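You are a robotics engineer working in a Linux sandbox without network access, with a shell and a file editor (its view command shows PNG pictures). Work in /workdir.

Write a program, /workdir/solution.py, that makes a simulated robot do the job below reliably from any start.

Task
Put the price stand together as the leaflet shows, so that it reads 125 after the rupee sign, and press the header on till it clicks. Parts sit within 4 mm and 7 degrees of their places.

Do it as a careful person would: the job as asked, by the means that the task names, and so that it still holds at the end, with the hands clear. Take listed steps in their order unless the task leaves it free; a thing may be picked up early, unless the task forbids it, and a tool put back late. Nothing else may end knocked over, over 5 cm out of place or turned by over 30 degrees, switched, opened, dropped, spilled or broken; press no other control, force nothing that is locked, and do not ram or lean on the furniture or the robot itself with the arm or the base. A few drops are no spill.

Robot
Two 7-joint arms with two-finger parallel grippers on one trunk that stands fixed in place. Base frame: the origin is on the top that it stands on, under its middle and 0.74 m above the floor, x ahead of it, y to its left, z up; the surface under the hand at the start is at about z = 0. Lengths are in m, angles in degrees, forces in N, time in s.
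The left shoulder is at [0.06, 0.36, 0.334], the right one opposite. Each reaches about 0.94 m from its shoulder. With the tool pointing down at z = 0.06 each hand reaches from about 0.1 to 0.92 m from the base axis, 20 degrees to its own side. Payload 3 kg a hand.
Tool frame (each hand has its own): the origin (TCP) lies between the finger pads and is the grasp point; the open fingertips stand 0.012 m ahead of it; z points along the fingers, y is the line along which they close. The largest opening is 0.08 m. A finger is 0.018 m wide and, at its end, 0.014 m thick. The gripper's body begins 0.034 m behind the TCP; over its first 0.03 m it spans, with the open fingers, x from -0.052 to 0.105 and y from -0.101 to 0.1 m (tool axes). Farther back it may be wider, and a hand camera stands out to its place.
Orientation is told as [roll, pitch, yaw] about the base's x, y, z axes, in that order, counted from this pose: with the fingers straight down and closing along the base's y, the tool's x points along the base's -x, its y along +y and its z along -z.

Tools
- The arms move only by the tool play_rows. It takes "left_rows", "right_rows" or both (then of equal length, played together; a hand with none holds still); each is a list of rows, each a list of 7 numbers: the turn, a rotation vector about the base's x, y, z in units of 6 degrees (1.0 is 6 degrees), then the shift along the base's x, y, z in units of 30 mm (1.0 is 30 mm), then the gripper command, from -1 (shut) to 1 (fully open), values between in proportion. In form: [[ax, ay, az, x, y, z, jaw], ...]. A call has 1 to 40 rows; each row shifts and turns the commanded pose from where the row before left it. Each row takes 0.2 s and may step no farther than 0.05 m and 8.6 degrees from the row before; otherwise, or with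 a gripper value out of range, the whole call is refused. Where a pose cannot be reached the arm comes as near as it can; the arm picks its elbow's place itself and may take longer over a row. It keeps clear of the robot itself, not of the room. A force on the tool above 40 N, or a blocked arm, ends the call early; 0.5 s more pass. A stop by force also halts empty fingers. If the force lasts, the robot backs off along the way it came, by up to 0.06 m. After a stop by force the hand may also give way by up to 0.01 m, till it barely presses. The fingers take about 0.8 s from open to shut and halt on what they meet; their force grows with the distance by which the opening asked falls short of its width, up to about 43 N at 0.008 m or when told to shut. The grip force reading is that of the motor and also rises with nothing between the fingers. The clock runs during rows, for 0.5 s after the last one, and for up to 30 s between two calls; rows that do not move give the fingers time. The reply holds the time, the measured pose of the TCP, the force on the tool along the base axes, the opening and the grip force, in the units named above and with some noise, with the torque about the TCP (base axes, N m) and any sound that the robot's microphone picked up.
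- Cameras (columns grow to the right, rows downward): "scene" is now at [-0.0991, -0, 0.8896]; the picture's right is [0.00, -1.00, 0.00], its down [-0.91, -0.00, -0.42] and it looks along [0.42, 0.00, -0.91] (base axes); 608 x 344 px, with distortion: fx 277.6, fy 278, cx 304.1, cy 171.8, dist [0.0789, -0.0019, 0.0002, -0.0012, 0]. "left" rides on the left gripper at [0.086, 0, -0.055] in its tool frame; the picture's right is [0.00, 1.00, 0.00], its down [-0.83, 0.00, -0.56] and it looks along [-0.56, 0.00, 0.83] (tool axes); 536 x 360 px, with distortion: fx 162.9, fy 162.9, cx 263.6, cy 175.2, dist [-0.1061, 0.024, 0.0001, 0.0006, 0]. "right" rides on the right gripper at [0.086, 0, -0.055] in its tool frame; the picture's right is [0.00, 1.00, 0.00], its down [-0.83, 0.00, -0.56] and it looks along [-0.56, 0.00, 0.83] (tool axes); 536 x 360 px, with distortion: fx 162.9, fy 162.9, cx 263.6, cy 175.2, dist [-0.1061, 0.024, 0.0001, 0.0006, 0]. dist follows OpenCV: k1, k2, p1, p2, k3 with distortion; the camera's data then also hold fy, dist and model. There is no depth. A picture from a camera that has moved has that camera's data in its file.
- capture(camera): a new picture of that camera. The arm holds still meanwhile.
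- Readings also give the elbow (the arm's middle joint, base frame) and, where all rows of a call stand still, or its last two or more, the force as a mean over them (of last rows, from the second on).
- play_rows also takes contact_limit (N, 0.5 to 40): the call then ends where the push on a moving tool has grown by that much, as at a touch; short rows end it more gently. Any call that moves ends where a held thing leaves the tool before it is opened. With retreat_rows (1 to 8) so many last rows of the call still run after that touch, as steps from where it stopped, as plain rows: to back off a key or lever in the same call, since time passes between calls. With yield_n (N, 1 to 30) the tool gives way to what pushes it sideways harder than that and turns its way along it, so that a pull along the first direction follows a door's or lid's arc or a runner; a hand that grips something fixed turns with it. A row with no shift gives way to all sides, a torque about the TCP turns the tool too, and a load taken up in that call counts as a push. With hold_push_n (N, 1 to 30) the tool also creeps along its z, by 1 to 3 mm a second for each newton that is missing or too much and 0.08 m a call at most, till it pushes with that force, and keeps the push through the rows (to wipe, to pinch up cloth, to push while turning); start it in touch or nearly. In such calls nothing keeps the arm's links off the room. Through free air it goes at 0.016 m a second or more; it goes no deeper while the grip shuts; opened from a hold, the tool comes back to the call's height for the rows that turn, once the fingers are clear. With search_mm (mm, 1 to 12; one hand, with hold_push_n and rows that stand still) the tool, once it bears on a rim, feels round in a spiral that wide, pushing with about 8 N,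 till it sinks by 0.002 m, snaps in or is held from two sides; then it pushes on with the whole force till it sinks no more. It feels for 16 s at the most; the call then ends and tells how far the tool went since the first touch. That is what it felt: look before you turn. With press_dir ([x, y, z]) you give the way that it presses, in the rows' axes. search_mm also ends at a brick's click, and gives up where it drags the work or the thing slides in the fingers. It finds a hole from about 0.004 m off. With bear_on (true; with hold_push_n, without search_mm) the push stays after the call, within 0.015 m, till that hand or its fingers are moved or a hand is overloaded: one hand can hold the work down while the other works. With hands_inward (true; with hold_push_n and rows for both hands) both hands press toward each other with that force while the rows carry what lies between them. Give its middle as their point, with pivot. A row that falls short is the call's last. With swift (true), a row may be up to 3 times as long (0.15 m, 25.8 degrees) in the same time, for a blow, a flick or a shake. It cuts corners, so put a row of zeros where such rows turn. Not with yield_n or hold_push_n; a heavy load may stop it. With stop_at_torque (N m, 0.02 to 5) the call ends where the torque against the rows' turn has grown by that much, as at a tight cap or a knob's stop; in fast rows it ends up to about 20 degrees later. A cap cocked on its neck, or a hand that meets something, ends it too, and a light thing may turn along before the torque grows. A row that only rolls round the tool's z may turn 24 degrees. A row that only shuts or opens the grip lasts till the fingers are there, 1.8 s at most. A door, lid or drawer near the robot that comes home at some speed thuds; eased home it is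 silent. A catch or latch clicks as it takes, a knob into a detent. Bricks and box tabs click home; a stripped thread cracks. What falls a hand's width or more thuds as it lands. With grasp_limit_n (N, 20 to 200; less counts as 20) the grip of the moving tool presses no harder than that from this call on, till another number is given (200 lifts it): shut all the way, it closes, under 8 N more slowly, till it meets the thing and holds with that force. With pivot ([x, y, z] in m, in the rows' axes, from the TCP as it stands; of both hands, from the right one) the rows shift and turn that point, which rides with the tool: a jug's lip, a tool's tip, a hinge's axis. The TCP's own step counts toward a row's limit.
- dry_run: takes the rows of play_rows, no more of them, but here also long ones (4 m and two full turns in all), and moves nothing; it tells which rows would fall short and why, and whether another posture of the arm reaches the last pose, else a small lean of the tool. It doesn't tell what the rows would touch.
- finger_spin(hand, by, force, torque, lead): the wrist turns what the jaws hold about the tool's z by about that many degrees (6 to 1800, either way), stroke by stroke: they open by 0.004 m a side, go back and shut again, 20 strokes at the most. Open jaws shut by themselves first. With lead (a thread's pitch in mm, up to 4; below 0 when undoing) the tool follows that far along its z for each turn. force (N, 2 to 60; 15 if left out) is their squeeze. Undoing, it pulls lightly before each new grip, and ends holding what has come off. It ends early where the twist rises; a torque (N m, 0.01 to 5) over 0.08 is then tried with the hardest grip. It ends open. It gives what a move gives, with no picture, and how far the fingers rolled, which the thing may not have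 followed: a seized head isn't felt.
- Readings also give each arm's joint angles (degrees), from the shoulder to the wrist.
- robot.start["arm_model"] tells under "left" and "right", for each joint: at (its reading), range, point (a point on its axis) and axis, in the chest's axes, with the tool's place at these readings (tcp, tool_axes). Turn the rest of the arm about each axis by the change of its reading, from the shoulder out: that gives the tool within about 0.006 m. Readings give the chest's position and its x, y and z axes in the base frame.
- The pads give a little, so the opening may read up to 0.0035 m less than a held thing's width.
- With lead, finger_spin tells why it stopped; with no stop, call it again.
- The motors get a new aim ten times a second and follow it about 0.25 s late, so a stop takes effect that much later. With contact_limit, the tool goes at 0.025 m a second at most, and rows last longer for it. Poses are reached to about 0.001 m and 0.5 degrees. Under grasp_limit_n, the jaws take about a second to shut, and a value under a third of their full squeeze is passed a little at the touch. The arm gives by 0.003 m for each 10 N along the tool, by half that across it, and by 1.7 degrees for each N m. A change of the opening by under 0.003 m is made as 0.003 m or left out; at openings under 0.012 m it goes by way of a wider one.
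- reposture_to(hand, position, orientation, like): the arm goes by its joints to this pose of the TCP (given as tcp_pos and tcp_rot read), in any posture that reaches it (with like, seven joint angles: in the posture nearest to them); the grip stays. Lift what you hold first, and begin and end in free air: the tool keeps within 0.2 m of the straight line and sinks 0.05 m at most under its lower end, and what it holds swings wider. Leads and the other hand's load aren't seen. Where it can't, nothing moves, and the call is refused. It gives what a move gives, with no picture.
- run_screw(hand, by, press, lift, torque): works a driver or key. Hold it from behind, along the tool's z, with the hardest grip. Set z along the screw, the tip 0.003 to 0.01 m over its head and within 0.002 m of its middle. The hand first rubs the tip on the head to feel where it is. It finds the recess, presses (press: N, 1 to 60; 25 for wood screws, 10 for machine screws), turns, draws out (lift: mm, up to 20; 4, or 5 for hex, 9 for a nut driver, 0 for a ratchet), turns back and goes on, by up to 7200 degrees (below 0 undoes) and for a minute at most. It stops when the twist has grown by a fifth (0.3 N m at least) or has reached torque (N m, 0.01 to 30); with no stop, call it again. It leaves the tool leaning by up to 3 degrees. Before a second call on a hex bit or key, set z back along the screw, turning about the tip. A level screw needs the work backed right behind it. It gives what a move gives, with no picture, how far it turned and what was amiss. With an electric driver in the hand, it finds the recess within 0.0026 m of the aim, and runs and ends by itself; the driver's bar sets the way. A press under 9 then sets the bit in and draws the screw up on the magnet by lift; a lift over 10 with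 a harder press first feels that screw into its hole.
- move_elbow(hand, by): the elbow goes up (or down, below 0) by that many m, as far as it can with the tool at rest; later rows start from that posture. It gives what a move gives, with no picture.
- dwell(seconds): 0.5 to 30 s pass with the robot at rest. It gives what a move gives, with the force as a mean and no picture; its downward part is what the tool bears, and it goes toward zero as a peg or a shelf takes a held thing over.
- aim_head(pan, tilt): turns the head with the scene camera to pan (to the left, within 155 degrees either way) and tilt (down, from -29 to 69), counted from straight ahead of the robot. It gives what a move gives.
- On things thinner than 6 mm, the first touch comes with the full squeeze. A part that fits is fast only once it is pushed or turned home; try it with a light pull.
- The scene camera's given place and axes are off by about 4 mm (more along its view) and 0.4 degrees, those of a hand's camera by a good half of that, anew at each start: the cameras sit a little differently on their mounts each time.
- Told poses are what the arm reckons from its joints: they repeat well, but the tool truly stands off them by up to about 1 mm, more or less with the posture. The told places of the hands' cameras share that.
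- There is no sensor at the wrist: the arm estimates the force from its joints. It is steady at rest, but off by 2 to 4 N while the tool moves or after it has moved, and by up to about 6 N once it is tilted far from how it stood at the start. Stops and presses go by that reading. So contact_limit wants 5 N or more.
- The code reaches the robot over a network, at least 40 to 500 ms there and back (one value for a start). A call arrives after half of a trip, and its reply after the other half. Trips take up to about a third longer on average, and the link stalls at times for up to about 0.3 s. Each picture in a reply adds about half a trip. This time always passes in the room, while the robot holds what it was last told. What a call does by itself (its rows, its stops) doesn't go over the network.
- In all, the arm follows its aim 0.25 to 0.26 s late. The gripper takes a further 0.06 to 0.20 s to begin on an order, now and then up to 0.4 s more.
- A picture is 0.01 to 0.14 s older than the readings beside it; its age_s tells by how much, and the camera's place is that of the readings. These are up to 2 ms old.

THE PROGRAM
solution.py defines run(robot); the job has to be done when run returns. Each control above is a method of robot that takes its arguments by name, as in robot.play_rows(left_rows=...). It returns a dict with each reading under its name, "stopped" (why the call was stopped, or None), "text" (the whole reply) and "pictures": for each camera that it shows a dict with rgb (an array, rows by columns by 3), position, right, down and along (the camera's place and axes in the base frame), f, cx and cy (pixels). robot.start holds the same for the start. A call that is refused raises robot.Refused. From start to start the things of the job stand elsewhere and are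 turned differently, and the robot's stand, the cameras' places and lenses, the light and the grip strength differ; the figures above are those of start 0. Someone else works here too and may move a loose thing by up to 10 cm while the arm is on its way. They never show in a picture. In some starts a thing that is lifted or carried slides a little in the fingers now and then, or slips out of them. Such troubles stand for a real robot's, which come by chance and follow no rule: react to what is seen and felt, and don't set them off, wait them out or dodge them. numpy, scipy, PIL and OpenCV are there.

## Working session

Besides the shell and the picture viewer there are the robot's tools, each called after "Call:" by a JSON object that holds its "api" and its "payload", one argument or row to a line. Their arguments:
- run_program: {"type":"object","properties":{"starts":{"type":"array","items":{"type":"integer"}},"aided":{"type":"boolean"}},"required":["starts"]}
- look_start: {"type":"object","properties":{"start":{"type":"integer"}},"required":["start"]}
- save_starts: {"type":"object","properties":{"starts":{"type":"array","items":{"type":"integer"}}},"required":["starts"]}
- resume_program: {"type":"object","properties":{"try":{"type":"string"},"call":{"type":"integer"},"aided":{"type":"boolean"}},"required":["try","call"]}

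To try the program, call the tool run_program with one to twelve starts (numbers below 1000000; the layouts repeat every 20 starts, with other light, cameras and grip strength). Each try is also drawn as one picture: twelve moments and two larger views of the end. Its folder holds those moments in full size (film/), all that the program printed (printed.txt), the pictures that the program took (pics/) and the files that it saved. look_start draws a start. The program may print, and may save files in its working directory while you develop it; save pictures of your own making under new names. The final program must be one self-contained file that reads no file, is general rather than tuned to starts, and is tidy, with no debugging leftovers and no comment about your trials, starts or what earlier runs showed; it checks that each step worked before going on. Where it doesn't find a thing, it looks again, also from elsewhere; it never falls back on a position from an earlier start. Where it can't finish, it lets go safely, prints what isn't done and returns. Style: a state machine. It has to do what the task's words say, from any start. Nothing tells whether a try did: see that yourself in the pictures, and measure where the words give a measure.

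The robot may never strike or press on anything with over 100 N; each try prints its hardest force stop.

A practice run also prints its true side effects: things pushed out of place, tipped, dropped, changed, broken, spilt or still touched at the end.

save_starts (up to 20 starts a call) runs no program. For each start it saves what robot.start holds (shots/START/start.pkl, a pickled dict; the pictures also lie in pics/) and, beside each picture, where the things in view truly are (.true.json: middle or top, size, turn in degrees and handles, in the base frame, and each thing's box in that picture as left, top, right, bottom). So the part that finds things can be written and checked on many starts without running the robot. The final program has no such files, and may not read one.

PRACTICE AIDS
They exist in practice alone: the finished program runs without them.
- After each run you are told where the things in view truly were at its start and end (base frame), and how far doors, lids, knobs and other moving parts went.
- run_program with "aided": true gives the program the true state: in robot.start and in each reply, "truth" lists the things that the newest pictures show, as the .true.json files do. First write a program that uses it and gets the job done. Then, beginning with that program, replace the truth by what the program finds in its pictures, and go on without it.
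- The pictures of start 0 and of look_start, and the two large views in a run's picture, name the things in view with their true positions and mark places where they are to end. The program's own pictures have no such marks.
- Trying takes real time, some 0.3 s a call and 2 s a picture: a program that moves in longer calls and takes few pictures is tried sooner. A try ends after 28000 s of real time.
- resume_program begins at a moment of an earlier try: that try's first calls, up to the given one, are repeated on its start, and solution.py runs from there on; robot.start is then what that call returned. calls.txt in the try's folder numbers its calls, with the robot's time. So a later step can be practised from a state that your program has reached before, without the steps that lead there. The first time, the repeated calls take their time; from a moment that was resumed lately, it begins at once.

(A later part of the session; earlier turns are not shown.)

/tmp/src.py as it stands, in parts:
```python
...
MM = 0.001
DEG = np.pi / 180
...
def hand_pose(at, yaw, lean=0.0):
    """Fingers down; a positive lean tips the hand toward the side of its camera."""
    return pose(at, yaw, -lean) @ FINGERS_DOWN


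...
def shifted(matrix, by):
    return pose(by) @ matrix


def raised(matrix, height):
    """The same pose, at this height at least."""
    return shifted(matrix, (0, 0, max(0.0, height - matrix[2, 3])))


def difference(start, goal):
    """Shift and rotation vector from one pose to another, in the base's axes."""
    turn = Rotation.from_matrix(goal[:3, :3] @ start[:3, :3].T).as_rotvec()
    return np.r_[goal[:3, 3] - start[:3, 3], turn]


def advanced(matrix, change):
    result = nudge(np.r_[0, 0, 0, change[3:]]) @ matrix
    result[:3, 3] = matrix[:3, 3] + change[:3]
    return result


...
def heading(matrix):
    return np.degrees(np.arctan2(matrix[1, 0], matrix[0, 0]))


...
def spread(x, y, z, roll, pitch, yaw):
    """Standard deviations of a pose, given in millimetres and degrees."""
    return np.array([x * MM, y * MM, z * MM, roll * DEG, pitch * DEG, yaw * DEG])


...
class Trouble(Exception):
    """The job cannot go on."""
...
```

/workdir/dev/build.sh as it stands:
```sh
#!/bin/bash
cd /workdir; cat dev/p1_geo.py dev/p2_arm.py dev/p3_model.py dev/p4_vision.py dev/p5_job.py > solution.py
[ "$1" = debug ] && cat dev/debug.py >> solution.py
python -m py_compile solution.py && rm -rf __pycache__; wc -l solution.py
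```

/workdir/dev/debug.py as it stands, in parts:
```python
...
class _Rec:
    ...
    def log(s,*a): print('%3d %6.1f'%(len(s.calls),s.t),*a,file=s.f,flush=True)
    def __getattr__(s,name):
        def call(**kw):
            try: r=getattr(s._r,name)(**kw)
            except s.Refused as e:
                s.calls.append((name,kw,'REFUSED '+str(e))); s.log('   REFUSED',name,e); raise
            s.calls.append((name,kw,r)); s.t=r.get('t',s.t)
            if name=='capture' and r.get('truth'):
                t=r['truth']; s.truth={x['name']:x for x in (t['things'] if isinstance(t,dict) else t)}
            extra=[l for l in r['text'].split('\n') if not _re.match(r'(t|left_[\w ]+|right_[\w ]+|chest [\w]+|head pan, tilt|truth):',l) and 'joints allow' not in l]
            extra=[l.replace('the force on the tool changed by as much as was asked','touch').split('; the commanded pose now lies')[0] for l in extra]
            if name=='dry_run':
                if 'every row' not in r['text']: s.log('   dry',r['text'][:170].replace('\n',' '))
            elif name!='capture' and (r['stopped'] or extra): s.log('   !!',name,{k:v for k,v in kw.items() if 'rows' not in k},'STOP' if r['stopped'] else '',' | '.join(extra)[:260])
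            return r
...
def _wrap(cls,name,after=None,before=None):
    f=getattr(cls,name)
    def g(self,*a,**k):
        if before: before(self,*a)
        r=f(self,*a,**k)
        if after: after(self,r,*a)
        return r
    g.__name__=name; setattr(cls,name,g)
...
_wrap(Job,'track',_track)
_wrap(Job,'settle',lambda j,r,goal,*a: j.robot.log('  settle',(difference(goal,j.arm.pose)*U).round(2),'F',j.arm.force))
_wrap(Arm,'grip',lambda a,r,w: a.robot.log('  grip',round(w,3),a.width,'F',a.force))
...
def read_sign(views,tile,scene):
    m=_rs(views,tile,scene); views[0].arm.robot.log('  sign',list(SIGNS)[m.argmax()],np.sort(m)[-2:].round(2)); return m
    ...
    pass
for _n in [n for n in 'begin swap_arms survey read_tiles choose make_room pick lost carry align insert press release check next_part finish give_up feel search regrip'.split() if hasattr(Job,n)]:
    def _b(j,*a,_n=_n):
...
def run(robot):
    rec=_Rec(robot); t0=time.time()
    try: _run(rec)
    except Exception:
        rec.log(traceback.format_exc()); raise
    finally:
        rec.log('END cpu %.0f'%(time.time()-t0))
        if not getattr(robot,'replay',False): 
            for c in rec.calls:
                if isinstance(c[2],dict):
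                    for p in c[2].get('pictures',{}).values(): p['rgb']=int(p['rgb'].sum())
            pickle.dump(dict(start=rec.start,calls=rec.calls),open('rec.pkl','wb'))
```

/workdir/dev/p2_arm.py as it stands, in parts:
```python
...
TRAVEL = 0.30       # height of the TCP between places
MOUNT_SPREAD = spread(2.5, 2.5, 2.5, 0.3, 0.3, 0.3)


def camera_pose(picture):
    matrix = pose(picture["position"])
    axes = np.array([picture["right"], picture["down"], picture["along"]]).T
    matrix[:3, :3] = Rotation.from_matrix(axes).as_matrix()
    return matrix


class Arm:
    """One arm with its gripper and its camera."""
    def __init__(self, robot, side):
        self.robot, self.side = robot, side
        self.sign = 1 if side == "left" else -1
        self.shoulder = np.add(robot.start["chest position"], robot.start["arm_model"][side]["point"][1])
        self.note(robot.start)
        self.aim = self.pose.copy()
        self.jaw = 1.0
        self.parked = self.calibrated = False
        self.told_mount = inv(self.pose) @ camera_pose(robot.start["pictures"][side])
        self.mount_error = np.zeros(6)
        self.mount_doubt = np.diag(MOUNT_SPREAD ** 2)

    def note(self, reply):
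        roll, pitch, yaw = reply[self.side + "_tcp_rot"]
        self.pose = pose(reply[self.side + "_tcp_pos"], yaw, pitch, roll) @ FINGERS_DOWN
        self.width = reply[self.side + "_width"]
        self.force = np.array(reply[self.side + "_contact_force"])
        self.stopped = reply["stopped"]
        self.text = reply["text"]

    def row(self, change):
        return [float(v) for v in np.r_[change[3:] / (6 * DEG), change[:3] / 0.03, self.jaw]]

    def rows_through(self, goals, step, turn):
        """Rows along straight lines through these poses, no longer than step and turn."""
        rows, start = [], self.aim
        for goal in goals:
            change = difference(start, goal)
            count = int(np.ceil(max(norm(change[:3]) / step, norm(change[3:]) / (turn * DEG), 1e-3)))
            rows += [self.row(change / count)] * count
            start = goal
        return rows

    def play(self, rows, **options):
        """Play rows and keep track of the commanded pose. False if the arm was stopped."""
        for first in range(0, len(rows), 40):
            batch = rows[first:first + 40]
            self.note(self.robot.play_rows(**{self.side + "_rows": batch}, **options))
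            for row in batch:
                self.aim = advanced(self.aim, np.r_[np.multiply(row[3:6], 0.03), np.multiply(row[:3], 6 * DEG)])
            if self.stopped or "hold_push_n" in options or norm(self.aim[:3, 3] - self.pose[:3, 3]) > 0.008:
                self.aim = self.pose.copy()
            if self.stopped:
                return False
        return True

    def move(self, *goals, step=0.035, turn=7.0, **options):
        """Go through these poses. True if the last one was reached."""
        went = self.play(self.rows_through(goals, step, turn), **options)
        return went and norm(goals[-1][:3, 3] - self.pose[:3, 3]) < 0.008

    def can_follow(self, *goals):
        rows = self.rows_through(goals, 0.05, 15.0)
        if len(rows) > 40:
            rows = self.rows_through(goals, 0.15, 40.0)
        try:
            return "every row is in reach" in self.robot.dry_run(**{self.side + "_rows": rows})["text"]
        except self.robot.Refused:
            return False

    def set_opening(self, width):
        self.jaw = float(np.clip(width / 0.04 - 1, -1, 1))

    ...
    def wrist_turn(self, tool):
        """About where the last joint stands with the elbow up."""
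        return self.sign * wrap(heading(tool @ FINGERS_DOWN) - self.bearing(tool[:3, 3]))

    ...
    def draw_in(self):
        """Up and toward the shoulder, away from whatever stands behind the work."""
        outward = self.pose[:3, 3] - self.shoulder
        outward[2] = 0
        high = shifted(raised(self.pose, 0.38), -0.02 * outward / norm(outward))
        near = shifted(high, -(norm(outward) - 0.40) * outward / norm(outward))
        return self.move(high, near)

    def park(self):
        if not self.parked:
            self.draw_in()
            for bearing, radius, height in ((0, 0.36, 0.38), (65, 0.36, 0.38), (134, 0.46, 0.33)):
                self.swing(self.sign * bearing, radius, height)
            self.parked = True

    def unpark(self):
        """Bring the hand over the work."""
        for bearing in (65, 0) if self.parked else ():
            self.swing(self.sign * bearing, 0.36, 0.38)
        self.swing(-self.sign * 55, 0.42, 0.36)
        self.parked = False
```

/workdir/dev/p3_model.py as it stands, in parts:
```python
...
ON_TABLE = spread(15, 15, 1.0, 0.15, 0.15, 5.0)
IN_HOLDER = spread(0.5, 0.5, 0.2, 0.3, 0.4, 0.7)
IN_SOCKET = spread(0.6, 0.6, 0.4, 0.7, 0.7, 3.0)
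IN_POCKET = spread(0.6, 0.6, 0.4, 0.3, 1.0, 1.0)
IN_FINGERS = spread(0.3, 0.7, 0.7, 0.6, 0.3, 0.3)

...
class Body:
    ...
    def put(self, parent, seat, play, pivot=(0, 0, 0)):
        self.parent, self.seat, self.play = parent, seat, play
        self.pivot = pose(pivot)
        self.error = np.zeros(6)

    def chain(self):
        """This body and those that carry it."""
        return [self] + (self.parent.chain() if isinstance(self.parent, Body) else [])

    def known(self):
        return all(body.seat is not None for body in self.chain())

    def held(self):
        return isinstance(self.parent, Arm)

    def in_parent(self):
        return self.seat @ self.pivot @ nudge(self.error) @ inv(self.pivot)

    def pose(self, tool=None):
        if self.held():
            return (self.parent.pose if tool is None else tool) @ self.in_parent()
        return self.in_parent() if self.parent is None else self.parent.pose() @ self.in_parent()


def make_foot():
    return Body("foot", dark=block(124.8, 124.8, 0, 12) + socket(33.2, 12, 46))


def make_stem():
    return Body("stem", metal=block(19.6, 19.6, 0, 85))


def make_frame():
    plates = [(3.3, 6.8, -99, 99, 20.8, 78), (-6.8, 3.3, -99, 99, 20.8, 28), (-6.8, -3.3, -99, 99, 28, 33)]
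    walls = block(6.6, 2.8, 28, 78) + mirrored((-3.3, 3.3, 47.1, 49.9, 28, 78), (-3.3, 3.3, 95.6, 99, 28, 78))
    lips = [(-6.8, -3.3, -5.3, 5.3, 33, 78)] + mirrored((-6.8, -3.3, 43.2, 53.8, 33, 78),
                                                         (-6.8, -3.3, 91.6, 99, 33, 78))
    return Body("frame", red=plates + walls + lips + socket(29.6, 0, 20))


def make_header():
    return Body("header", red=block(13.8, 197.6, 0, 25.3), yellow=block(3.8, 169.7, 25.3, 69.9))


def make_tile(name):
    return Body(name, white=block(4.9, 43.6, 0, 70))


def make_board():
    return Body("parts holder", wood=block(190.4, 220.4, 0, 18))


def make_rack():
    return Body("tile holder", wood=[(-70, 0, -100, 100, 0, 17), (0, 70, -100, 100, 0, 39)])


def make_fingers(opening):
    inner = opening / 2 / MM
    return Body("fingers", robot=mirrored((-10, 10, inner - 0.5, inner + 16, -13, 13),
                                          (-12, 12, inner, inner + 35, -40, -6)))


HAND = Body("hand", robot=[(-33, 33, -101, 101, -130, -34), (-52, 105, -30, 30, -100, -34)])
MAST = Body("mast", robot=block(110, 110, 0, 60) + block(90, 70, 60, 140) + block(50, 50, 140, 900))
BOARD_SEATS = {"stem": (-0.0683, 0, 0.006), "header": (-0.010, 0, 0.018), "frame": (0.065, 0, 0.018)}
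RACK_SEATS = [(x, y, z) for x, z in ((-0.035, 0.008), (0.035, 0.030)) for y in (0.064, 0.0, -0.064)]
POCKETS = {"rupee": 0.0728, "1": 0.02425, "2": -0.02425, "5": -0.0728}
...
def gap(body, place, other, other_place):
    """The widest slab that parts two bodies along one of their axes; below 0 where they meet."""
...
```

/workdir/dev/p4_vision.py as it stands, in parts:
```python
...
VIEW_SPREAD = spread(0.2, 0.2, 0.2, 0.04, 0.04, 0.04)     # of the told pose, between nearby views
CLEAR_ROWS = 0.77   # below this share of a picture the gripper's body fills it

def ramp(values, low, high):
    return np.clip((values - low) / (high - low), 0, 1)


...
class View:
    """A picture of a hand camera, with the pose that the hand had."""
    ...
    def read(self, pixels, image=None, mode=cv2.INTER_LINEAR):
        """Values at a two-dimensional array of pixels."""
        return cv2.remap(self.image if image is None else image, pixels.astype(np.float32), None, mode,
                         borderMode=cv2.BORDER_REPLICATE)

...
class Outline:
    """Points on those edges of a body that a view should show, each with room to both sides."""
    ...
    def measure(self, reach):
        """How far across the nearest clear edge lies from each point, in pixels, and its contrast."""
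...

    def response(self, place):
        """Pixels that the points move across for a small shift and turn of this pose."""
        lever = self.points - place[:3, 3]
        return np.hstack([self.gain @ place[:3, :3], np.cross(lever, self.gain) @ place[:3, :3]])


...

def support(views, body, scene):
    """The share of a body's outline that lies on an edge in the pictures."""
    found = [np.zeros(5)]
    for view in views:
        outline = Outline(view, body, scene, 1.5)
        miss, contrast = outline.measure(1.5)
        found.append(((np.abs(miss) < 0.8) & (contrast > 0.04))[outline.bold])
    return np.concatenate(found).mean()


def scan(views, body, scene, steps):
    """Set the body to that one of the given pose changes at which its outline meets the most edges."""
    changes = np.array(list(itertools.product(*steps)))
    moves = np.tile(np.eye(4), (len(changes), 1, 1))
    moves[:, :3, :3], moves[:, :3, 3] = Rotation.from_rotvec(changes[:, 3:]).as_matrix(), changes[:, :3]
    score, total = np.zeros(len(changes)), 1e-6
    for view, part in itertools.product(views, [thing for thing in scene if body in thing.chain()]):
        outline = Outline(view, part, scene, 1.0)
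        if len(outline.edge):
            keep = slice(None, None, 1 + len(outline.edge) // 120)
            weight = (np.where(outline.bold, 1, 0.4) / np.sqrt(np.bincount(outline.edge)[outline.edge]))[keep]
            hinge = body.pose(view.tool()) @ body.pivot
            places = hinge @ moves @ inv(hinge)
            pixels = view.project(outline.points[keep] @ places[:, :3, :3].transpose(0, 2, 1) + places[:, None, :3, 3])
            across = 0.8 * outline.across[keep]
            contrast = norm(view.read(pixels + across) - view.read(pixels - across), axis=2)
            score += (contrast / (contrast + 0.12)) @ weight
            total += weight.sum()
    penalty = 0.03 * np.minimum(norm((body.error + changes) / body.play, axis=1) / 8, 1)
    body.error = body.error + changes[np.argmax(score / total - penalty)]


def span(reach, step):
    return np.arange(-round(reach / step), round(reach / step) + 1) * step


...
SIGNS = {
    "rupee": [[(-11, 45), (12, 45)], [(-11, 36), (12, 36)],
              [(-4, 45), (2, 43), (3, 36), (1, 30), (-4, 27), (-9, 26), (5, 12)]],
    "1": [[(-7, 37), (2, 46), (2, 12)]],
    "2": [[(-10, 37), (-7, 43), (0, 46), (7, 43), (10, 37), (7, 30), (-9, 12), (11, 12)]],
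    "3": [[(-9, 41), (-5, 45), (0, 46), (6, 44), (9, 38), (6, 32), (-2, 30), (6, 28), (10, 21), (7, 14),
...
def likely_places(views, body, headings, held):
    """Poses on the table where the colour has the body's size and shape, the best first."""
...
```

```bash
cd /workdir && python - <<'E'
import re
def sub(f,a,b,n=1):
    s=open(f).read(); assert s.count(a)>=1,(f,a); s=s.replace(a,b) if n==0 else s.replace(a,b,n); open(f,'w').write(s)
f='dev/p2_arm.py'
sub(f,'MOUNT_SPREAD = spread(2.5, 2.5, 2.5, 0.3, 0.3, 0.3)','MOUNT_SPREAD = spread(2.5, 2.5, 4.0, 0.3, 0.3, 0.3)')
sub(f,'''        self.note(robot.start)
        self.aim = self.pose.copy()
        self.jaw = 1.0
        self.parked = self.calibrated = False
''','''        self.sounds = []
        self.note(robot.start)
        self.jaw = 1.0
        self.parked = False
''')
sub(f,'''        self.text = reply["text"]
''','''        self.sounds += [line for line in reply["text"].splitlines() if line.startswith("heard")]
''')
sub(f,'rows, start = [], self.aim','rows, start = [], self.pose')
s=open(f).read()
a=s.index('    def play(self'); b=s.index('    def can_follow')
s=s[:a]+'''    def play(self, rows, **options):
        """False if the arm was stopped."""
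        for first in range(0, len(rows), 40):
            self.note(self.robot.play_rows(**{self.side + "_rows": rows[first:first + 40]}, **options))
            if self.laden and (self.width < 0.002 or "left the tool" in str(self.stopped)):
                raise Slipped()
            if self.stopped:
                return False
        return True

    def move(self, *goals, step=0.035, turn=7.0, **options):
        """Go through these poses. False if the arm was stopped."""
        return self.play(self.rows_through(goals, step, turn), **options)

    def go(self, *goals, **options):
        """Go through free air."""
        if not self.move(*goals, **options):
            raise Bumped(self.stopped)

'''+s[b:]
s=s.replace('''        self.aim = self.pose.copy()
        return not self.stopped
''','''        if self.stopped:
            raise Bumped(self.stopped)
''').replace('        return self.move(high, near)','        self.go(high, near)').replace('self.parked = False\n        self.told','self.parked = self.laden = False\n        self.told')
s=s.replace('''def camera_pose(picture):''','''class Trouble(Exception):
    """The job cannot go on."""


class Bumped(Exception):
    """The arm was stopped where nothing should have been in its way."""


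class Slipped(Exception):
    """The part has left the fingers."""


def camera_pose(picture):''')
open(f,'w').write(s)

f='dev/p3_model.py'
sub(f,'IN_HOLDER = spread(0.5, 0.5, 0.2, 0.3, 0.4, 0.7)','IN_HOLDER = spread(0.5, 0.5, 0.2, 0.15, 0.4, 0.7)')
sub(f,'IN_FINGERS = spread(0.3, 0.7, 0.7, 0.6, 0.3, 0.3)','IN_FINGERS = spread(0.3, 0.7, 0.7, 0.4, 0.3, 0.3)\nSLID_IN_FINGERS = spread(0.3, 3.0, 3.0, 4.0, 0.3, 0.3)')
E
cat > /tmp/edit.py <<'E'
f='/workdir/dev/p4_vision.py'; s=open(f).read()
a=s.index('    def response(self, place):'); b=s.index('def support(')
s=s[:a].rstrip('\n')+'''


def response(points, gain, place):
    """How gain . point grows with a small shift and turn of the pose that carries the points."""
    return np.hstack([gain @ place[:3, :3], np.cross(points - place[:3, 3], gain) @ place[:3, :3]])


def fit(views, bodies, scene, reaches=(3, 2, 1.5)):
    """Move the bodies, the views and the camera's mount till the outlines lie on the pictured edges."""
    arm = views[0].arm
    free = views + bodies
    slot = {thing: slice(6 * k + 6, 6 * k + 12) for k, thing in enumerate(free)}
    apart = [norm(difference(view.told_tool, views[-1].told_tool) * (1, 1, 1, 0.1, 0.1, 0.1)) for view in views]
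    spreads = np.concatenate([np.ones(6)] + [VIEW_SPREAD * (0.6 + 8 * distance) for distance in apart]
                             + [body.play for body in bodies])
    prior = np.diag(spreads ** -2)
    prior[:6, :6] = inv(arm.mount_doubt)
    mount_before = arm.mount_error.copy()

    def slope_for(view, body, points, gain):
        """How gain . point, for points of a body as seen from the hand, grows with each unknown."""
        slope = np.zeros((len(points), len(prior)))
        if not body.held():
            slope[:, slot[view]] = -response(points, gain, view.tool())
        for link in body.chain():
            if link in slot:
                slope[:, slot[link]] = response(points, gain, link.pose(view.tool()) @ link.pivot)
        return slope

    for reach in reaches:
        slopes, misses, weights = [], [], []
        for view, body in itertools.product(views, bodies):
            outline = Outline(view, body, scene, min(reach, 2.5))
            miss, contrast = outline.measure(reach)
            slopes.append(slope_for(view, body, outline.points, outline.gain))
            slopes[-1][:, :6] = -response(outline.points, outline.gain, view.camera())
            shared = 0.12 ** 2 + (0.1 * MM * norm(outline.gain, axis=1)) ** 2
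            variance = 0.25 ** 2 + shared * np.bincount(outline.edge)[outline.edge]
            misses.append(miss)
            weights.append(ramp(contrast, 0.03, 0.1) * np.where(outline.bold, 1, 0.5) / variance)
            if view.touch and body.held() and view.touch[0] in slot:
                carrier, rim = view.touch
                tip, up = body.pose(view.tool())[None, :3, 3], carrier.pose()[None, :3, 2] / TOUCH_SCALE
                slopes.append(slope_for(view, body, tip, up) - slope_for(view, carrier, tip, up))
                misses.append((rim - carry(inv(carrier.pose()), tip)[:, 2]) / TOUCH_SCALE)
                weights.append([50.0])
        slope, miss, weight = np.vstack(slopes), np.concatenate(misses), np.concatenate(weights)
        errors = np.concatenate([arm.mount_error - mount_before] + [thing.error for thing in free])
        change = np.zeros(len(prior))
        for tolerance in np.geomspace(reach, max(0.5, reach / 4), 6):
            trust = weight / (1 + ((slope @ change - miss) / tolerance) ** 2)
            stiffness = slope.T @ (slope * trust[:, None]) + prior
            change = np.linalg.solve(stiffness, slope.T @ (trust * miss) - prior @ errors)
        arm.mount_error = arm.mount_error + change[:6]
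        for thing in free:
            thing.error = thing.error + change[slot[thing]]
    arm.mount_doubt = inv(stiffness)[:6, :6] + np.diag((0.08 * MOUNT_SPREAD) ** 2)


def trial(views, body, scene, seat, play, reaches):
    """Fit a body from this seat in its parent, changing nothing: its support, and where it came to lie."""
    changed = [body, views[0].arm] + views
    kept = [dict(vars(thing)) for thing in changed]
    body.put(body.parent, seat, play, body.pivot[:3, 3])
    fit(views, [body], scene, reaches)
    result = support(views, body, scene), body.in_parent()
    for thing, state in zip(changed, kept):
        vars(thing).update(state)
    return result


'''+s[b:]
s=s.replace('''        self.error = np.zeros(6)
        self.focal''','''        self.error = np.zeros(6)
        self.touch = None       # (body, height on it) where the held part rests on a rim
        self.focal''')
s=s.replace('CLEAR_ROWS = 0.77','TOUCH_SCALE = 2 * MM      # a height that was felt counts like one pixel for so much\nCLEAR_ROWS = 0.77')
s=s.replace('''    """Set the body to that one of the given pose changes at which its outline meets the most edges."""''','''    """The body's pose in its parent, among all these changes, at which its outline meets the most edges."""''')
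s=s.replace('''    penalty = 0.03 * np.minimum(norm((body.error + changes) / body.play, axis=1) / 8, 1)
    body.error = body.error + changes[np.argmax(score / total - penalty)]
''','''    penalty = 0.03 * np.minimum(norm(changes / body.play, axis=1) / 8, 1)
    return body.in_parent() @ body.pivot @ moves[np.argmax(score / total - penalty)] @ inv(body.pivot)
''')
open(f,'w').write(s)
E
python /tmp/edit.py
cat > dev/p5_job.py <<'E'
# ---------------------------------------------------------------- the job

ORDER = ["stem", "frame", "rupee", "1", "2", "5", "header"]
LOOK_OUTS = [[(0.32, 0.13, 30), (0.30, 0.03, 90), (0.30, 0.11, 150)],      # x, y across the middle, yaw
             [(0.40, 0.25, 90), (0.28, 0.18, 60), (0.24, -0.02, 60)],
             [(0.38, 0.0, 0), (0.38, 0.05, 130), (0.34, 0.24, 120)]]
AIMS = MM * np.array([(0, 0), (0, 0), (0, 0.8), (0, -0.8), (0.7, 0), (-0.7, 0), (0, 1.6), (0, -1.6),
                      (0.7, 0.8), (-0.7, -0.8), (0.7, -0.8), (-0.7, 0.8)])     # tried in turn at a rim


class Kind:
    """Where a part goes, how deep it enters and how hard it is pushed home, and how it may be gripped."""

    def __init__(self, carrier, seat, depth, pushes, thickness, grip_height, offsets, turns):
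        self.carrier, self.seat, self.depth, self.pushes = carrier, pose(seat), depth, pushes
        self.thickness, self.grip_height, self.offsets, self.turns = thickness, grip_height, offsets, turns


class Plan:
    """A grip in the part's own axes, with the part counted as turned so much at its holder and in its seat."""

    def __init__(self, grip, turn_from, turn_to, cost):
        self.grip, self.turn_from, self.turn_to, self.cost = grip, pose(yaw=turn_from), pose(yaw=turn_to), cost


class Job:
    def __init__(self, robot):
        self.robot = robot
        self.arm, self.idle = Arm(robot, "right"), Arm(robot, "left")
        self.foot, self.board, self.rack = make_foot(), make_board(), make_rack()
        self.parts = {part.name: part for part in (make_stem(), make_frame(), make_header())}
        for name, part in self.parts.items():
            part.put(self.board, pose(BOARD_SEATS[name]), IN_HOLDER)
        self.tiles = [make_tile("tile") for _ in RACK_SEATS]
        for tile, seat in zip(self.tiles, RACK_SEATS):
            tile.put(self.rack, pose(seat), IN_HOLDER)
        stem, frame, header = self.parts.values()
        self.bodies = [self.foot, self.board, self.rack, stem, frame, header] + self.tiles
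        self.kinds = {
            "stem": Kind(self.foot, (0, 0, 0.0142), 0.0318, (20, 30), 0.020, 0.073, (0,), (0, 90, 180, 270)),
            "frame": Kind(stem, (0, 0, 0.0648), 0.0202, (20, 30), 0.014, 0.068, (0, 0.0485, -0.0485), (0,)),
            "header": Kind(frame, (0, 0, 0.078), 0.020, (25, 32, 39), 0.004, 0.050,
                           (0, 0.02, -0.02, 0.04, -0.04), (0, 180))}
        for name, across in POCKETS.items():
            self.kinds[name] = Kind(frame, (0, across, 0.028), 0.050, (9, 14), 0.005, 0.066, (0, 0.008, -0.008), (0,))
        self.todo = list(ORDER)
        self.views = []
        self.plan = self.home = None
        self.counts = {}
        self.slid = {self.board: 0.0, self.rack: 0.0}
        self.stuck_arms = set()

    @property
    def part(self):
        return self.parts[self.todo[0]]

    @property
    def kind(self):
        return self.kinds[self.todo[0]]

    def count(self, what, most):
        """Count a repeat within the present step, and give up after too many."""
        key = len(self.todo), what
        self.counts[key] = self.counts.get(key, 0) + 1
        if self.counts[key] > most:
            raise Trouble(f"{what} did not succeed")
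        return self.counts[key]

    def scene(self):
        return [body for body in self.bodies if body.known()]

    def family(self, root):
        return [body for body in self.scene() if root in body.chain()]

    def load(self):
        return [body for body in self.scene() if body.held()]

    def source(self):
        """The thing on the table that the next part comes from."""
        return self.part.chain()[-1] if self.todo[0] in self.parts else self.rack

    def seat_pose(self):
        return self.kind.carrier.pose() @ self.kind.seat

    def over_seat(self, height, aside=0.0, across=0.0):
        """The hand's pose that has the held part this high over its seat."""
        return self.seat_pose() @ pose((aside, across, height)) @ self.plan.turn_to @ inv(self.part.in_parent())

    def height_over_seat(self):
        return (inv(self.seat_pose()) @ self.part.pose())[2, 3]

    # ---- room for the hand

    def room(self, tool, opening=None, skip=()):
        """The gap between the hand at this pose, with what it holds, and everything else."""
        fingers = make_fingers(self.arm.width if opening is None else opening)
        movers = [(HAND, tool), (fingers, tool)] + [(body, body.pose(tool)) for body in self.load()]
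        others = [(body, body.pose()) for body in self.scene() if not body.held() and body not in skip]
        return min(gap(*mover, *other) for mover in movers for other in others + [(MAST, np.eye(4))])

    def base_room(self, tool):
        """How far the gripper's body stays from the axes of both arms' bases."""
        rim = carry(tool, [(x, y, z) for x in (-0.035, 0.035) for y in (-0.1, -0.05, 0, 0.05, 0.1)
                           for z in (-0.04, -0.1)] + [(0.105, 0, -0.06)])
        return min(norm(rim[:, :2] - arm.shoulder[:2], axis=1).min() for arm in (self.arm, self.idle))

    def clear_of(self, tool):
        """The same pose, raised till the hand has room."""
        while self.room(tool) < 0.007 and tool[2, 3] < TRAVEL:
            tool = shifted(tool, (0, 0, 0.005))
        return tool

    def gate(self, tool):
        """The pose at travel height from which the hand comes down to this one, clear of the shoulders."""
        tool = raised(tool, TRAVEL)
        while self.base_room(tool) < 0.14:
            tool = shifted(tool, (0.01, 0, 0))
        return tool

    def rise(self):
        if self.arm.pose[2, 3] < TRAVEL - 0.01:
            clear = self.clear_of(shifted(self.arm.pose, (0, 0, 0.02)))
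            self.arm.go(clear, self.gate(clear))

    def home_in(self, goal, tip, within):
        """Small steps land at random: repeat them till a point of the tool is truly over its place."""
        for step in range(12):
            miss = difference(self.arm.pose @ pose(tip), goal @ pose(tip))
            if norm(miss[:2]) < within and abs(miss[2]) < 2.5 * MM and norm(miss[3:]) < (0.35 + 0.02 * step) * DEG:
                break
            within *= 1.06
            share = 1.0 if norm(miss[:2]) > 1.2 * MM else 0.75
            turn = miss[3:] * (norm(miss[3:]) > 0.25 * DEG)
            change = np.r_[share * miss[:2], miss[2] + 1.5 * MM * (step % 2), turn]
            if not self.arm.move(advanced(self.arm.pose @ pose(tip), change) @ inv(pose(tip)), step=0.003,
                                 contact_limit=6):
                return False
        return True

    # ---- looking

    def look(self, *places):
        """Take a picture from each of these poses, or from where the hand is."""
        for place in places or [None]:
            if place is not None:
                self.arm.go(place)
            picture = self.robot.capture(camera=self.arm.side)["pictures"][self.arm.side]
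            self.views.append(View(self.arm, picture))

    def locate(self, root):
        """Find a thing on the table in the present views: where it was, or else anywhere."""
        def attempt(place):
            return trial(self.views, root, self.scene() + [root] * (not root.known()), place, ON_TABLE, (6, 4, 2.5, 1.5))

        quality, place = attempt(root.pose()) if root.known() else (0, None)
        if quality < 0.75:
            middle = heading(root.pose()) if root.known() else (-7 if root is self.foot else 0)
            others = [body.pose()[:3, 3] for body in (self.foot, self.board, self.rack)
                      if body is not root and body.known()]
            places = likely_places(self.views, root, middle + np.arange(-45, 46, 3), self.load())
            trials = [attempt(place) for place in places
                      if all(norm(place[:3, 3] - other) > 0.06 for other in others)]
            quality, place = max(trials + [(quality, place)], key=lambda result: result[0])
        if quality >= 0.7:
            root.put(None, pose((*place[:2, 3], 0), heading(place)), ON_TABLE)
        return quality >= 0.7

    def follow_slide(self, part):
        """Find the held part again if it has slid between the pads."""
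        newest, scene = self.views[-1:], self.scene()
        quality, place = trial(newest, part, scene, part.in_parent(), part.play, (2, 1.5))
        moved = difference(part.in_parent(), place)
        if quality < 0.75 or norm(moved[:3]) > 2 * MM:
            guess = scan(newest, part, scene, [[0], span(14 * MM, MM), span(14 * MM, MM), span(24 * DEG, DEG), [0], [0]])
            better, there = trial(newest, part, scene, guess, SLID_IN_FINGERS, (2, 1.5, 1.5))
            if better > quality + 0.08 or (better > quality - 0.03 and norm(moved[:3]) > 2 * MM):
                part.put(self.arm, there, SLID_IN_FINGERS, inv(there)[:3, 3])
                self.views = newest

    def track(self, *roots):
        """Bring these things, with all that they carry, and the held part up to date."""
        for part in self.load():
            self.follow_slide(part)
        if not all(self.locate(root) for root in roots):
            return False
        fit(self.views, sum((self.family(root) for root in roots), self.load()), self.scene())
        return True

    def face_view(self, tiles):
        """A pose that the arm can reach from which the fronts of all these tiles show well."""
        faces = np.array([tile.pose() @ pose((0, 0, 0.03)) for tile in tiles])
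        middle = pose(faces[:, :3, 3].mean(0), heading(faces[0]))
        choices = []
        for yaw, back, side, height in itertools.product(range(-90, 91, 30), (0.0, 0.03, 0.06, 0.09, 0.12),
                                                         (0.0, 0.05, 0.1), (0.1, 0.13, 0.16, 0.2)):
            tool = middle @ hand_pose((-back, -np.sign(yaw) * side, height), yaw)
            camera = tool @ self.arm.told_mount
            rays = faces[:, :3, 3] - camera[:3, 3]
            local = rays @ camera[:3, :3]
            framed = (np.abs(local[:, 0]) < 1.3 * local[:, 2]) & (np.abs(local[:, 1] / local[:, 2] + 0.33) < 0.57)
            if framed.all() and self.arm.strain(tool) < 1 and self.base_room(tool) > 0.1:
                choices.append((-((rays @ middle[:3, 0]) / norm(rays, axis=1) ** 2).min(), tool))
        roomy = (tool for _, tool in sorted(choices, key=lambda choice: choice[0]) if self.room(tool) > 0.02)
        return next((tool for tool in itertools.islice(roomy, 12) if self.arm.can_follow(self.gate(tool), tool)), None)

    def signs_on(self, tiles):
        """Look at these tiles from the front: their scores for each sign, or None if they cannot be seen."""
        tool = self.face_view(tiles)
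        if tool is None:
            return None
        self.views = []
        self.look(self.gate(tool), tool)
        found = self.track(tiles[0].chain()[-1])
        scores = np.array([read_sign(self.views, tile, self.scene()) for tile in tiles])
        self.rise()
        return scores * found

    # ---- planning

    def plans(self, arm, part, kind, seat):
        """The grips with which an arm might take a part and seat it, the easiest first."""
        found = []
        for turn, yaw, offset, lean in itertools.product(
                (0, 90) if 90 in kind.turns else (0,), (90, -90), kind.offsets, range(-32, 33, 8)):
            grip = hand_pose((0, offset, kind.grip_height), yaw, lean)
            pick = part.pose() @ pose(yaw=turn) @ grip
            opening = kind.thickness + 0.02
            if (arm.strain(pick) > 1 or self.base_room(pick) < 0.065 or gap(HAND, grip, part, np.eye(4)) < 0.002
                    or self.room(pick, opening, [part]) < 0.004):
                continue
            for turn_to in kind.turns if seat is not None else (0,):
                place = pick if seat is None else seat @ pose(yaw=turn_to) @ grip
                swing = abs(arm.wrist_turn(pick) - arm.wrist_turn(place))
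                strain = max(arm.strain(tool) for tool in (pick, self.gate(pick), self.gate(place), place))
                if strain > 1 or swing > 165 or self.room(place, opening, [part]) < 0.0005:
                    continue
                cramp = max(0.0, 0.115 - min(self.base_room(pick), self.base_room(place)))
                cost = (abs(lean) / 16 + abs(offset) / (max(kind.offsets) or 1) + swing / 150
                        + 6 * max(0.0, strain - 0.85) + 60 * cramp)
                found.append(Plan(grip, turn, turn_to, cost))
        return sorted(found, key=lambda plan: plan.cost)

    def first_in_reach(self, plans, part, seat):
        for plan in plans[:14]:
            pick = part.pose() @ plan.turn_from @ plan.grip
            above = shifted(pick, (0, 0, 0.045))
            way = [self.gate(above), above, pick, above, self.gate(above)]
            if seat is not None:
                place = seat @ plan.turn_to @ plan.grip
                way += [self.gate(place), shifted(place, (0, 0, 0.06)), place]
            if self.arm.can_follow(*way):
                return plan
        return None

    # ---- gripping

    def take_hold(self, part, kind, plan):
        """Come down on a part, looking on the way, and grip it. False if it was not there to be gripped."""
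        root = part.chain()[-1]
        before = root.pose()

        def above(height, aside=0.0):
            return part.pose() @ plan.turn_from @ pose((aside, 0, height)) @ plan.grip

        def in_place():
            return self.track(root) and norm(difference(before, root.pose())[:3]) < 0.01

        self.arm.set_opening(0.06)
        self.views = []
        self.look(self.gate(above(0.045)))
        if not in_place():
            return False
        aside = 0.03 * max((1, -1), key=lambda sign: self.base_room(above(0.06, 0.03 * sign)))
        self.look(self.clear_of(above(0.06, aside)), self.clear_of(above(0.035)))
        if not in_place() or support(self.views[-2:], part, self.scene()) < 0.4:
            return False
        self.arm.grip(kind.thickness + 0.02)
        if not (self.arm.move(above(0), step=0.005, contact_limit=8) and self.home_in(above(0), (0, 0, 0), 0.6 * MM)):
            self.arm.go(above(0.04))
            return False
        self.arm.grip(0)
        if abs(self.arm.width - kind.thickness) > 0.003:
            self.let_go(kind)
            return False
        return True

    def let_go(self, kind):
        self.arm.laden = False
        self.arm.grip(kind.thickness + 0.016)
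        self.arm.go(shifted(self.arm.pose, (0, 0, 0.04)), step=0.01)

    def push_down(self, stages, force):
        """Along the seat's axis, by stages of (length, step), till the force has grown by so much."""
        down, rows = -self.seat_pose()[:3, 2], []
        for length, step in stages:
            count = max(1, int(np.ceil(length / step)))
            rows += [self.arm.row(np.r_[down * max(length, 0) / count, 0, 0, 0])] * count
        self.arm.play(rows, contact_limit=force)

    # ---- the states; each returns the next

    def begin(self):
        self.arm.draw_in()
        self.idle.park()
        self.arm.unpark()
        return self.survey

    def swap_arms(self):
        self.count("changing hands", 6)
        self.rise()
        self.arm.park()
        self.arm, self.idle = self.idle, self.arm
        self.arm.unpark()
        return self.survey

    def survey(self):
        """Find the foot and the holder of the next part, from further look-outs if need be."""
        self.count("looking round", 12)
        self.rise()
        roots = [self.foot] + ([] if self.load() else [self.source()])
        if not self.load():
            self.arm.set_opening(0.08)
        self.views = []
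        across = -self.arm.sign
        for look_outs in LOOK_OUTS:
            self.look(*[hand_pose((x, 0.03 + across * y, TRAVEL + 0.02), across * yaw) for x, y, yaw in look_outs])
            if self.track(*roots):
                return self.carry if self.load() else self.choose
        raise Trouble("the foot or the holder was not found")

    def read_tiles(self):
        """Tell the tiles in the holder apart."""
        self.count("reading the tiles", 4)
        tiles = [tile for tile in self.tiles if tile.parent is self.rack]
        scores = self.signs_on(tiles)
        if scores is None:
            return self.swap_arms
        names = {list(SIGNS)[sign]: tiles[row] for row, sign in zip(*linear_sum_assignment(-scores))
                 if scores[row, sign] > 0.6}
        if any(name not in names for name in POCKETS):
            return self.survey
        for name, tile in names.items():
            tile.name = name
        self.parts.update(names)
        return self.choose

    def choose(self):
        """Settle on an arm and a grip for the next part."""
        if not self.source().known():
            return self.swap_arms if self.arm.side == "right" else self.survey
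        if self.todo[0] not in self.parts:
            return self.read_tiles
        self.count("planning", 20)
        self.rise()
        own, other = ([] if arm in self.stuck_arms else self.plans(arm, self.part, self.kind, self.seat_pose())
                      for arm in (self.arm, self.idle))
        if other and (not own or other[0].cost + 1.2 < own[0].cost):
            return self.swap_arms
        self.plan = self.first_in_reach(own, self.part, self.seat_pose())
        if self.plan:
            return self.pick
        self.stuck_arms.add(self.arm)
        return self.swap_arms if other else self.make_room

    def make_room(self):
        """Slide the holder a little away from the arms' bases, by a part that stands in it."""
        holder = self.source()
        if self.slid.get(holder, 1) > 0.03:
            raise Trouble("no arm can reach the next part")
        self.count("making room", 6)
        handles = [part for part in self.family(holder) if part is not holder and part.name != "stem"]
        for handle in sorted(handles, key=lambda part: (-round(part.in_parent()[0, 3], 2), abs(part.seat[1, 3]))):
            kind = self.kinds.get(handle.name, self.kinds["1"])
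            plan = self.first_in_reach(self.plans(self.arm, handle, kind, None), handle, None)
            if plan:
                break
        else:
            return self.swap_arms
        if self.take_hold(handle, kind, plan):
            start = self.arm.pose
            self.arm.move(shifted(start, (0.021, 0, 0)), step=0.002, contact_limit=15)
            moved = difference(start, self.arm.pose)[:3] * (1, 1, 0)
            holder.seat = shifted(holder.seat, 0.9 * moved)
            self.slid[holder] += norm(moved)
            self.stuck_arms.clear()
            self.let_go(kind)
            self.views = []
            self.look(self.gate(self.arm.pose))
            if self.track(holder):
                return self.choose
        return self.survey

    def pick(self):
        self.count("picking up", 8)
        part, plan = self.part, self.plan
        if not self.take_hold(part, self.kind, plan):
            return self.survey
        self.home = part.parent, part.seat
        off = difference(plan.grip, inv(part.pose() @ plan.turn_from) @ self.arm.pose) * (0, 1, 1, 1, 0, 0)
        grip = advanced(plan.grip, off)
        part.put(self.arm, inv(grip), IN_FINGERS, grip[:3, 3])
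        self.arm.laden = True
        self.arm.go(shifted(self.arm.pose, (0, 0, 0.025)), step=0.005)
        return self.carry

    def carry(self):
        self.rise()
        self.arm.go(self.gate(self.over_seat(0)), step=0.025)
        self.views = []
        self.look()
        return self.align if self.track(self.foot) else self.survey

    def align(self):
        """Look at the part and its seat together, from both sides and from just over the rim."""
        mouth = self.kind.depth
        for height, aside in ((0.03, 0.03), (0.012, -0.025), (0.008, 0.0)):
            self.look(self.clear_of(self.over_seat(mouth + height, aside)))
            if not self.track(self.foot):
                return self.survey
        if self.height_over_seat() > mouth + 0.015:
            if self.arm.move(self.over_seat(mouth + 0.007), step=0.004, contact_limit=6):
                self.look()
                if not self.track(self.foot):
                    return self.survey
        return self.insert

    def insert(self):
        """Feed the part in gently. If it lands on the rim, look again from there."""
        mouth, attempt = self.kind.depth, self.count("fitting the part", 2 * len(AIMS))
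        self.arm.sounds.clear()
        goal = self.over_seat(mouth + 0.003, *AIMS[(attempt - 1) % len(AIMS)])
        if self.home_in(goal, self.part.in_parent()[:3, 3], 0.3 * MM):
            self.push_down([(0.008, 0.001), (mouth - 0.008, 0.003), (0.009, 0.001)], 6)
        height = self.height_over_seat()
        if height < mouth - 0.005:
            return self.press
        self.views = []
        self.look()
        if abs(height - mouth) < 0.004:
            self.views[0].touch = self.kind.carrier, self.kind.seat[2, 3] + mouth
        self.arm.go(shifted(self.arm.pose, (0, 0, 0.01)))
        return self.align

    def press(self):
        """Push the part home: the header till it clicks, the others till they stand on the floor of their seats."""
        clips = self.todo[0] == "header"

        def home():
            if clips:
                return any("snap" in sound or "click" in sound for sound in self.arm.sounds)
            return self.height_over_seat() < 2.5 * MM

        for k, force in enumerate(self.kind.pushes):
            if not home() or (k == 0 and self.part not in self.tiles):
                self.push_down([(self.height_over_seat() + 0.0005 * force, 0.001)], force)
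        if home() or (clips and self.height_over_seat() < 1.0 * MM):
            return self.release
        self.arm.go(shifted(self.arm.pose, (self.kind.depth + 0.01 - self.height_over_seat()) * self.seat_pose()[:3, 2]),
                    step=0.004)
        self.views = []
        return self.align

    def release(self):
        self.let_go(self.kind)
        self.part.put(self.kind.carrier, self.kind.seat, IN_POCKET if self.part in self.tiles else IN_SOCKET)
        return self.check

    def check(self):
        """See that the part sits in its place."""
        self.arm.set_opening(0.07)
        start, front = self.arm.pose, self.seat_pose()[:3, 0]
        self.views = []
        self.look(*[self.clear_of(shifted(start, aside * front)) for aside in (0.035, -0.04)])
        self.track(self.foot)
        self.todo.pop(0)
        self.stuck_arms.clear()
        return self.choose if self.todo else self.finish

    def lost(self):
        """The part has left the fingers."""
        self.arm.laden = False
        self.part.put(*self.home, IN_HOLDER)
        self.arm.grip(0.06)
        self.views = []
        self.look()
        return self.survey

    def back_off(self):
        self.count("getting clear", 3)
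        self.arm.move(shifted(self.arm.pose, (0, 0, 0.03)), step=0.01)
        return self.survey

    def finish(self):
        """Read the stand from the front, and leave it with the hands clear."""
        self.rise()
        scores = self.signs_on([self.parts[name] for name in POCKETS])
        if scores is not None:
            print("The stand reads:", " ".join(list(SIGNS)[row.argmax()] if row.max() > 0.5 else "?" for row in scores))
        return None


def run(robot):
    job = Job(robot)
    state = job.begin
    while state:
        try:
            state = state()
        except Slipped:
            state = job.lost
        except Bumped:
            state = job.back_off
        except Trouble as trouble:
            print("Not done:", ", ".join(job.todo), "-", trouble)
            state = None
E
python - <<'E'
f='/workdir/dev/debug.py'; s=open(f).read()
s=s.replace('''_wrap(Job,'settle',lambda j,r,goal,*a: j.robot.log('  settle',(difference(goal,j.arm.pose)*U).round(2),'F',j.arm.force))''',
'''_wrap(Job,'home_in',lambda j,r,goal,tip,*a: j.robot.log('  home_in',r,(difference(goal@pose(tip),j.arm.pose@pose(tip))*U).round(2),'F',j.arm.force))
_wrap(Job,'push_down',lambda j,r,st,force: j.robot.log('  pushed',force,'h=%.2f'%(j.height_over_seat()*1e3),'over mouth %.2f'%((j.height_over_seat()-j.kind.depth)*1e3),'F',j.arm.force))
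_sc=scan
def scan(views,body,scene,steps):
    r=_sc(views,body,scene,steps); views[0].arm.robot.log('  scan',body.name,(difference(np.eye(4),inv(body.in_parent()@body.pivot)@r@body.pivot)*U).round(1)); return r
_tr=trial
def trial(views,body,scene,seat,play,reaches):
    r=_tr(views,body,scene,seat,play,reaches)
    if r[0]<0.8 or play is SLID_IN_FINGERS: views[0].arm.robot.log('  trial',body.name,'%.2f'%r[0],(r[1][:3,3]*1e3).round(1))
    return r''')
s=s.replace("finish give_up","back_off finish give_up")
s=s.replace("elif name!='capture' and (r['stopped'] or extra):","elif name!='capture' and ((r['stopped'] and 'contact_limit' not in kw) or any('touch' not in l for l in extra)):")
open(f,'w').write(s)
E
dev/build.sh debug
```

```text
1279 solution.py
```

```bash
cd /workdir && cat > dev/sub.py <<'E'
def sub(f,a,b):
    f='/workdir/dev/'+f; s=open(f).read(); assert s.count(a)==1,(f,s.count(a),a); open(f,'w').write(s.replace(a,b))
def between(f,a,b,new):
    f='/workdir/dev/'+f; s=open(f).read(); i=s.index(a); j=s.index(b,i+1) if b else len(s); open(f,'w').write(s[:i]+new+s[j:])
E
python - <<'E'
exec(open('/workdir/dev/sub.py').read())
sub('p5_job.py','''        def attempt(place):
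            return trial(self.views, root, self.scene() + [root] * (not root.known()), place, ON_TABLE, (6, 4, 2.5, 1.5))
''','''        scene = [body for body in self.bodies if body.known() or root in body.chain()]

        def attempt(place):
            return trial(self.views, root, scene, place, ON_TABLE, (6, 4, 2.5, 1.5))
''')
between('p4_vision.py','def support(','def scan(','''def support(views, body, scene):
    """The share of a body's outline that lies on an edge in the pictures; the newest one must agree."""
    found = []
    for view in views:
        outline = Outline(view, body, scene, 1.5)
        miss, contrast = outline.measure(1.5)
        found.append(((np.abs(miss) < 0.8) & (contrast > 0.04))[outline.bold])
    return min(np.concatenate(found + [np.zeros(5)]).mean(), np.append(found[-1], np.ones(8)).mean() + 0.15)


''')
E
dev/build.sh debug
```

```text
1281 solution.py
```

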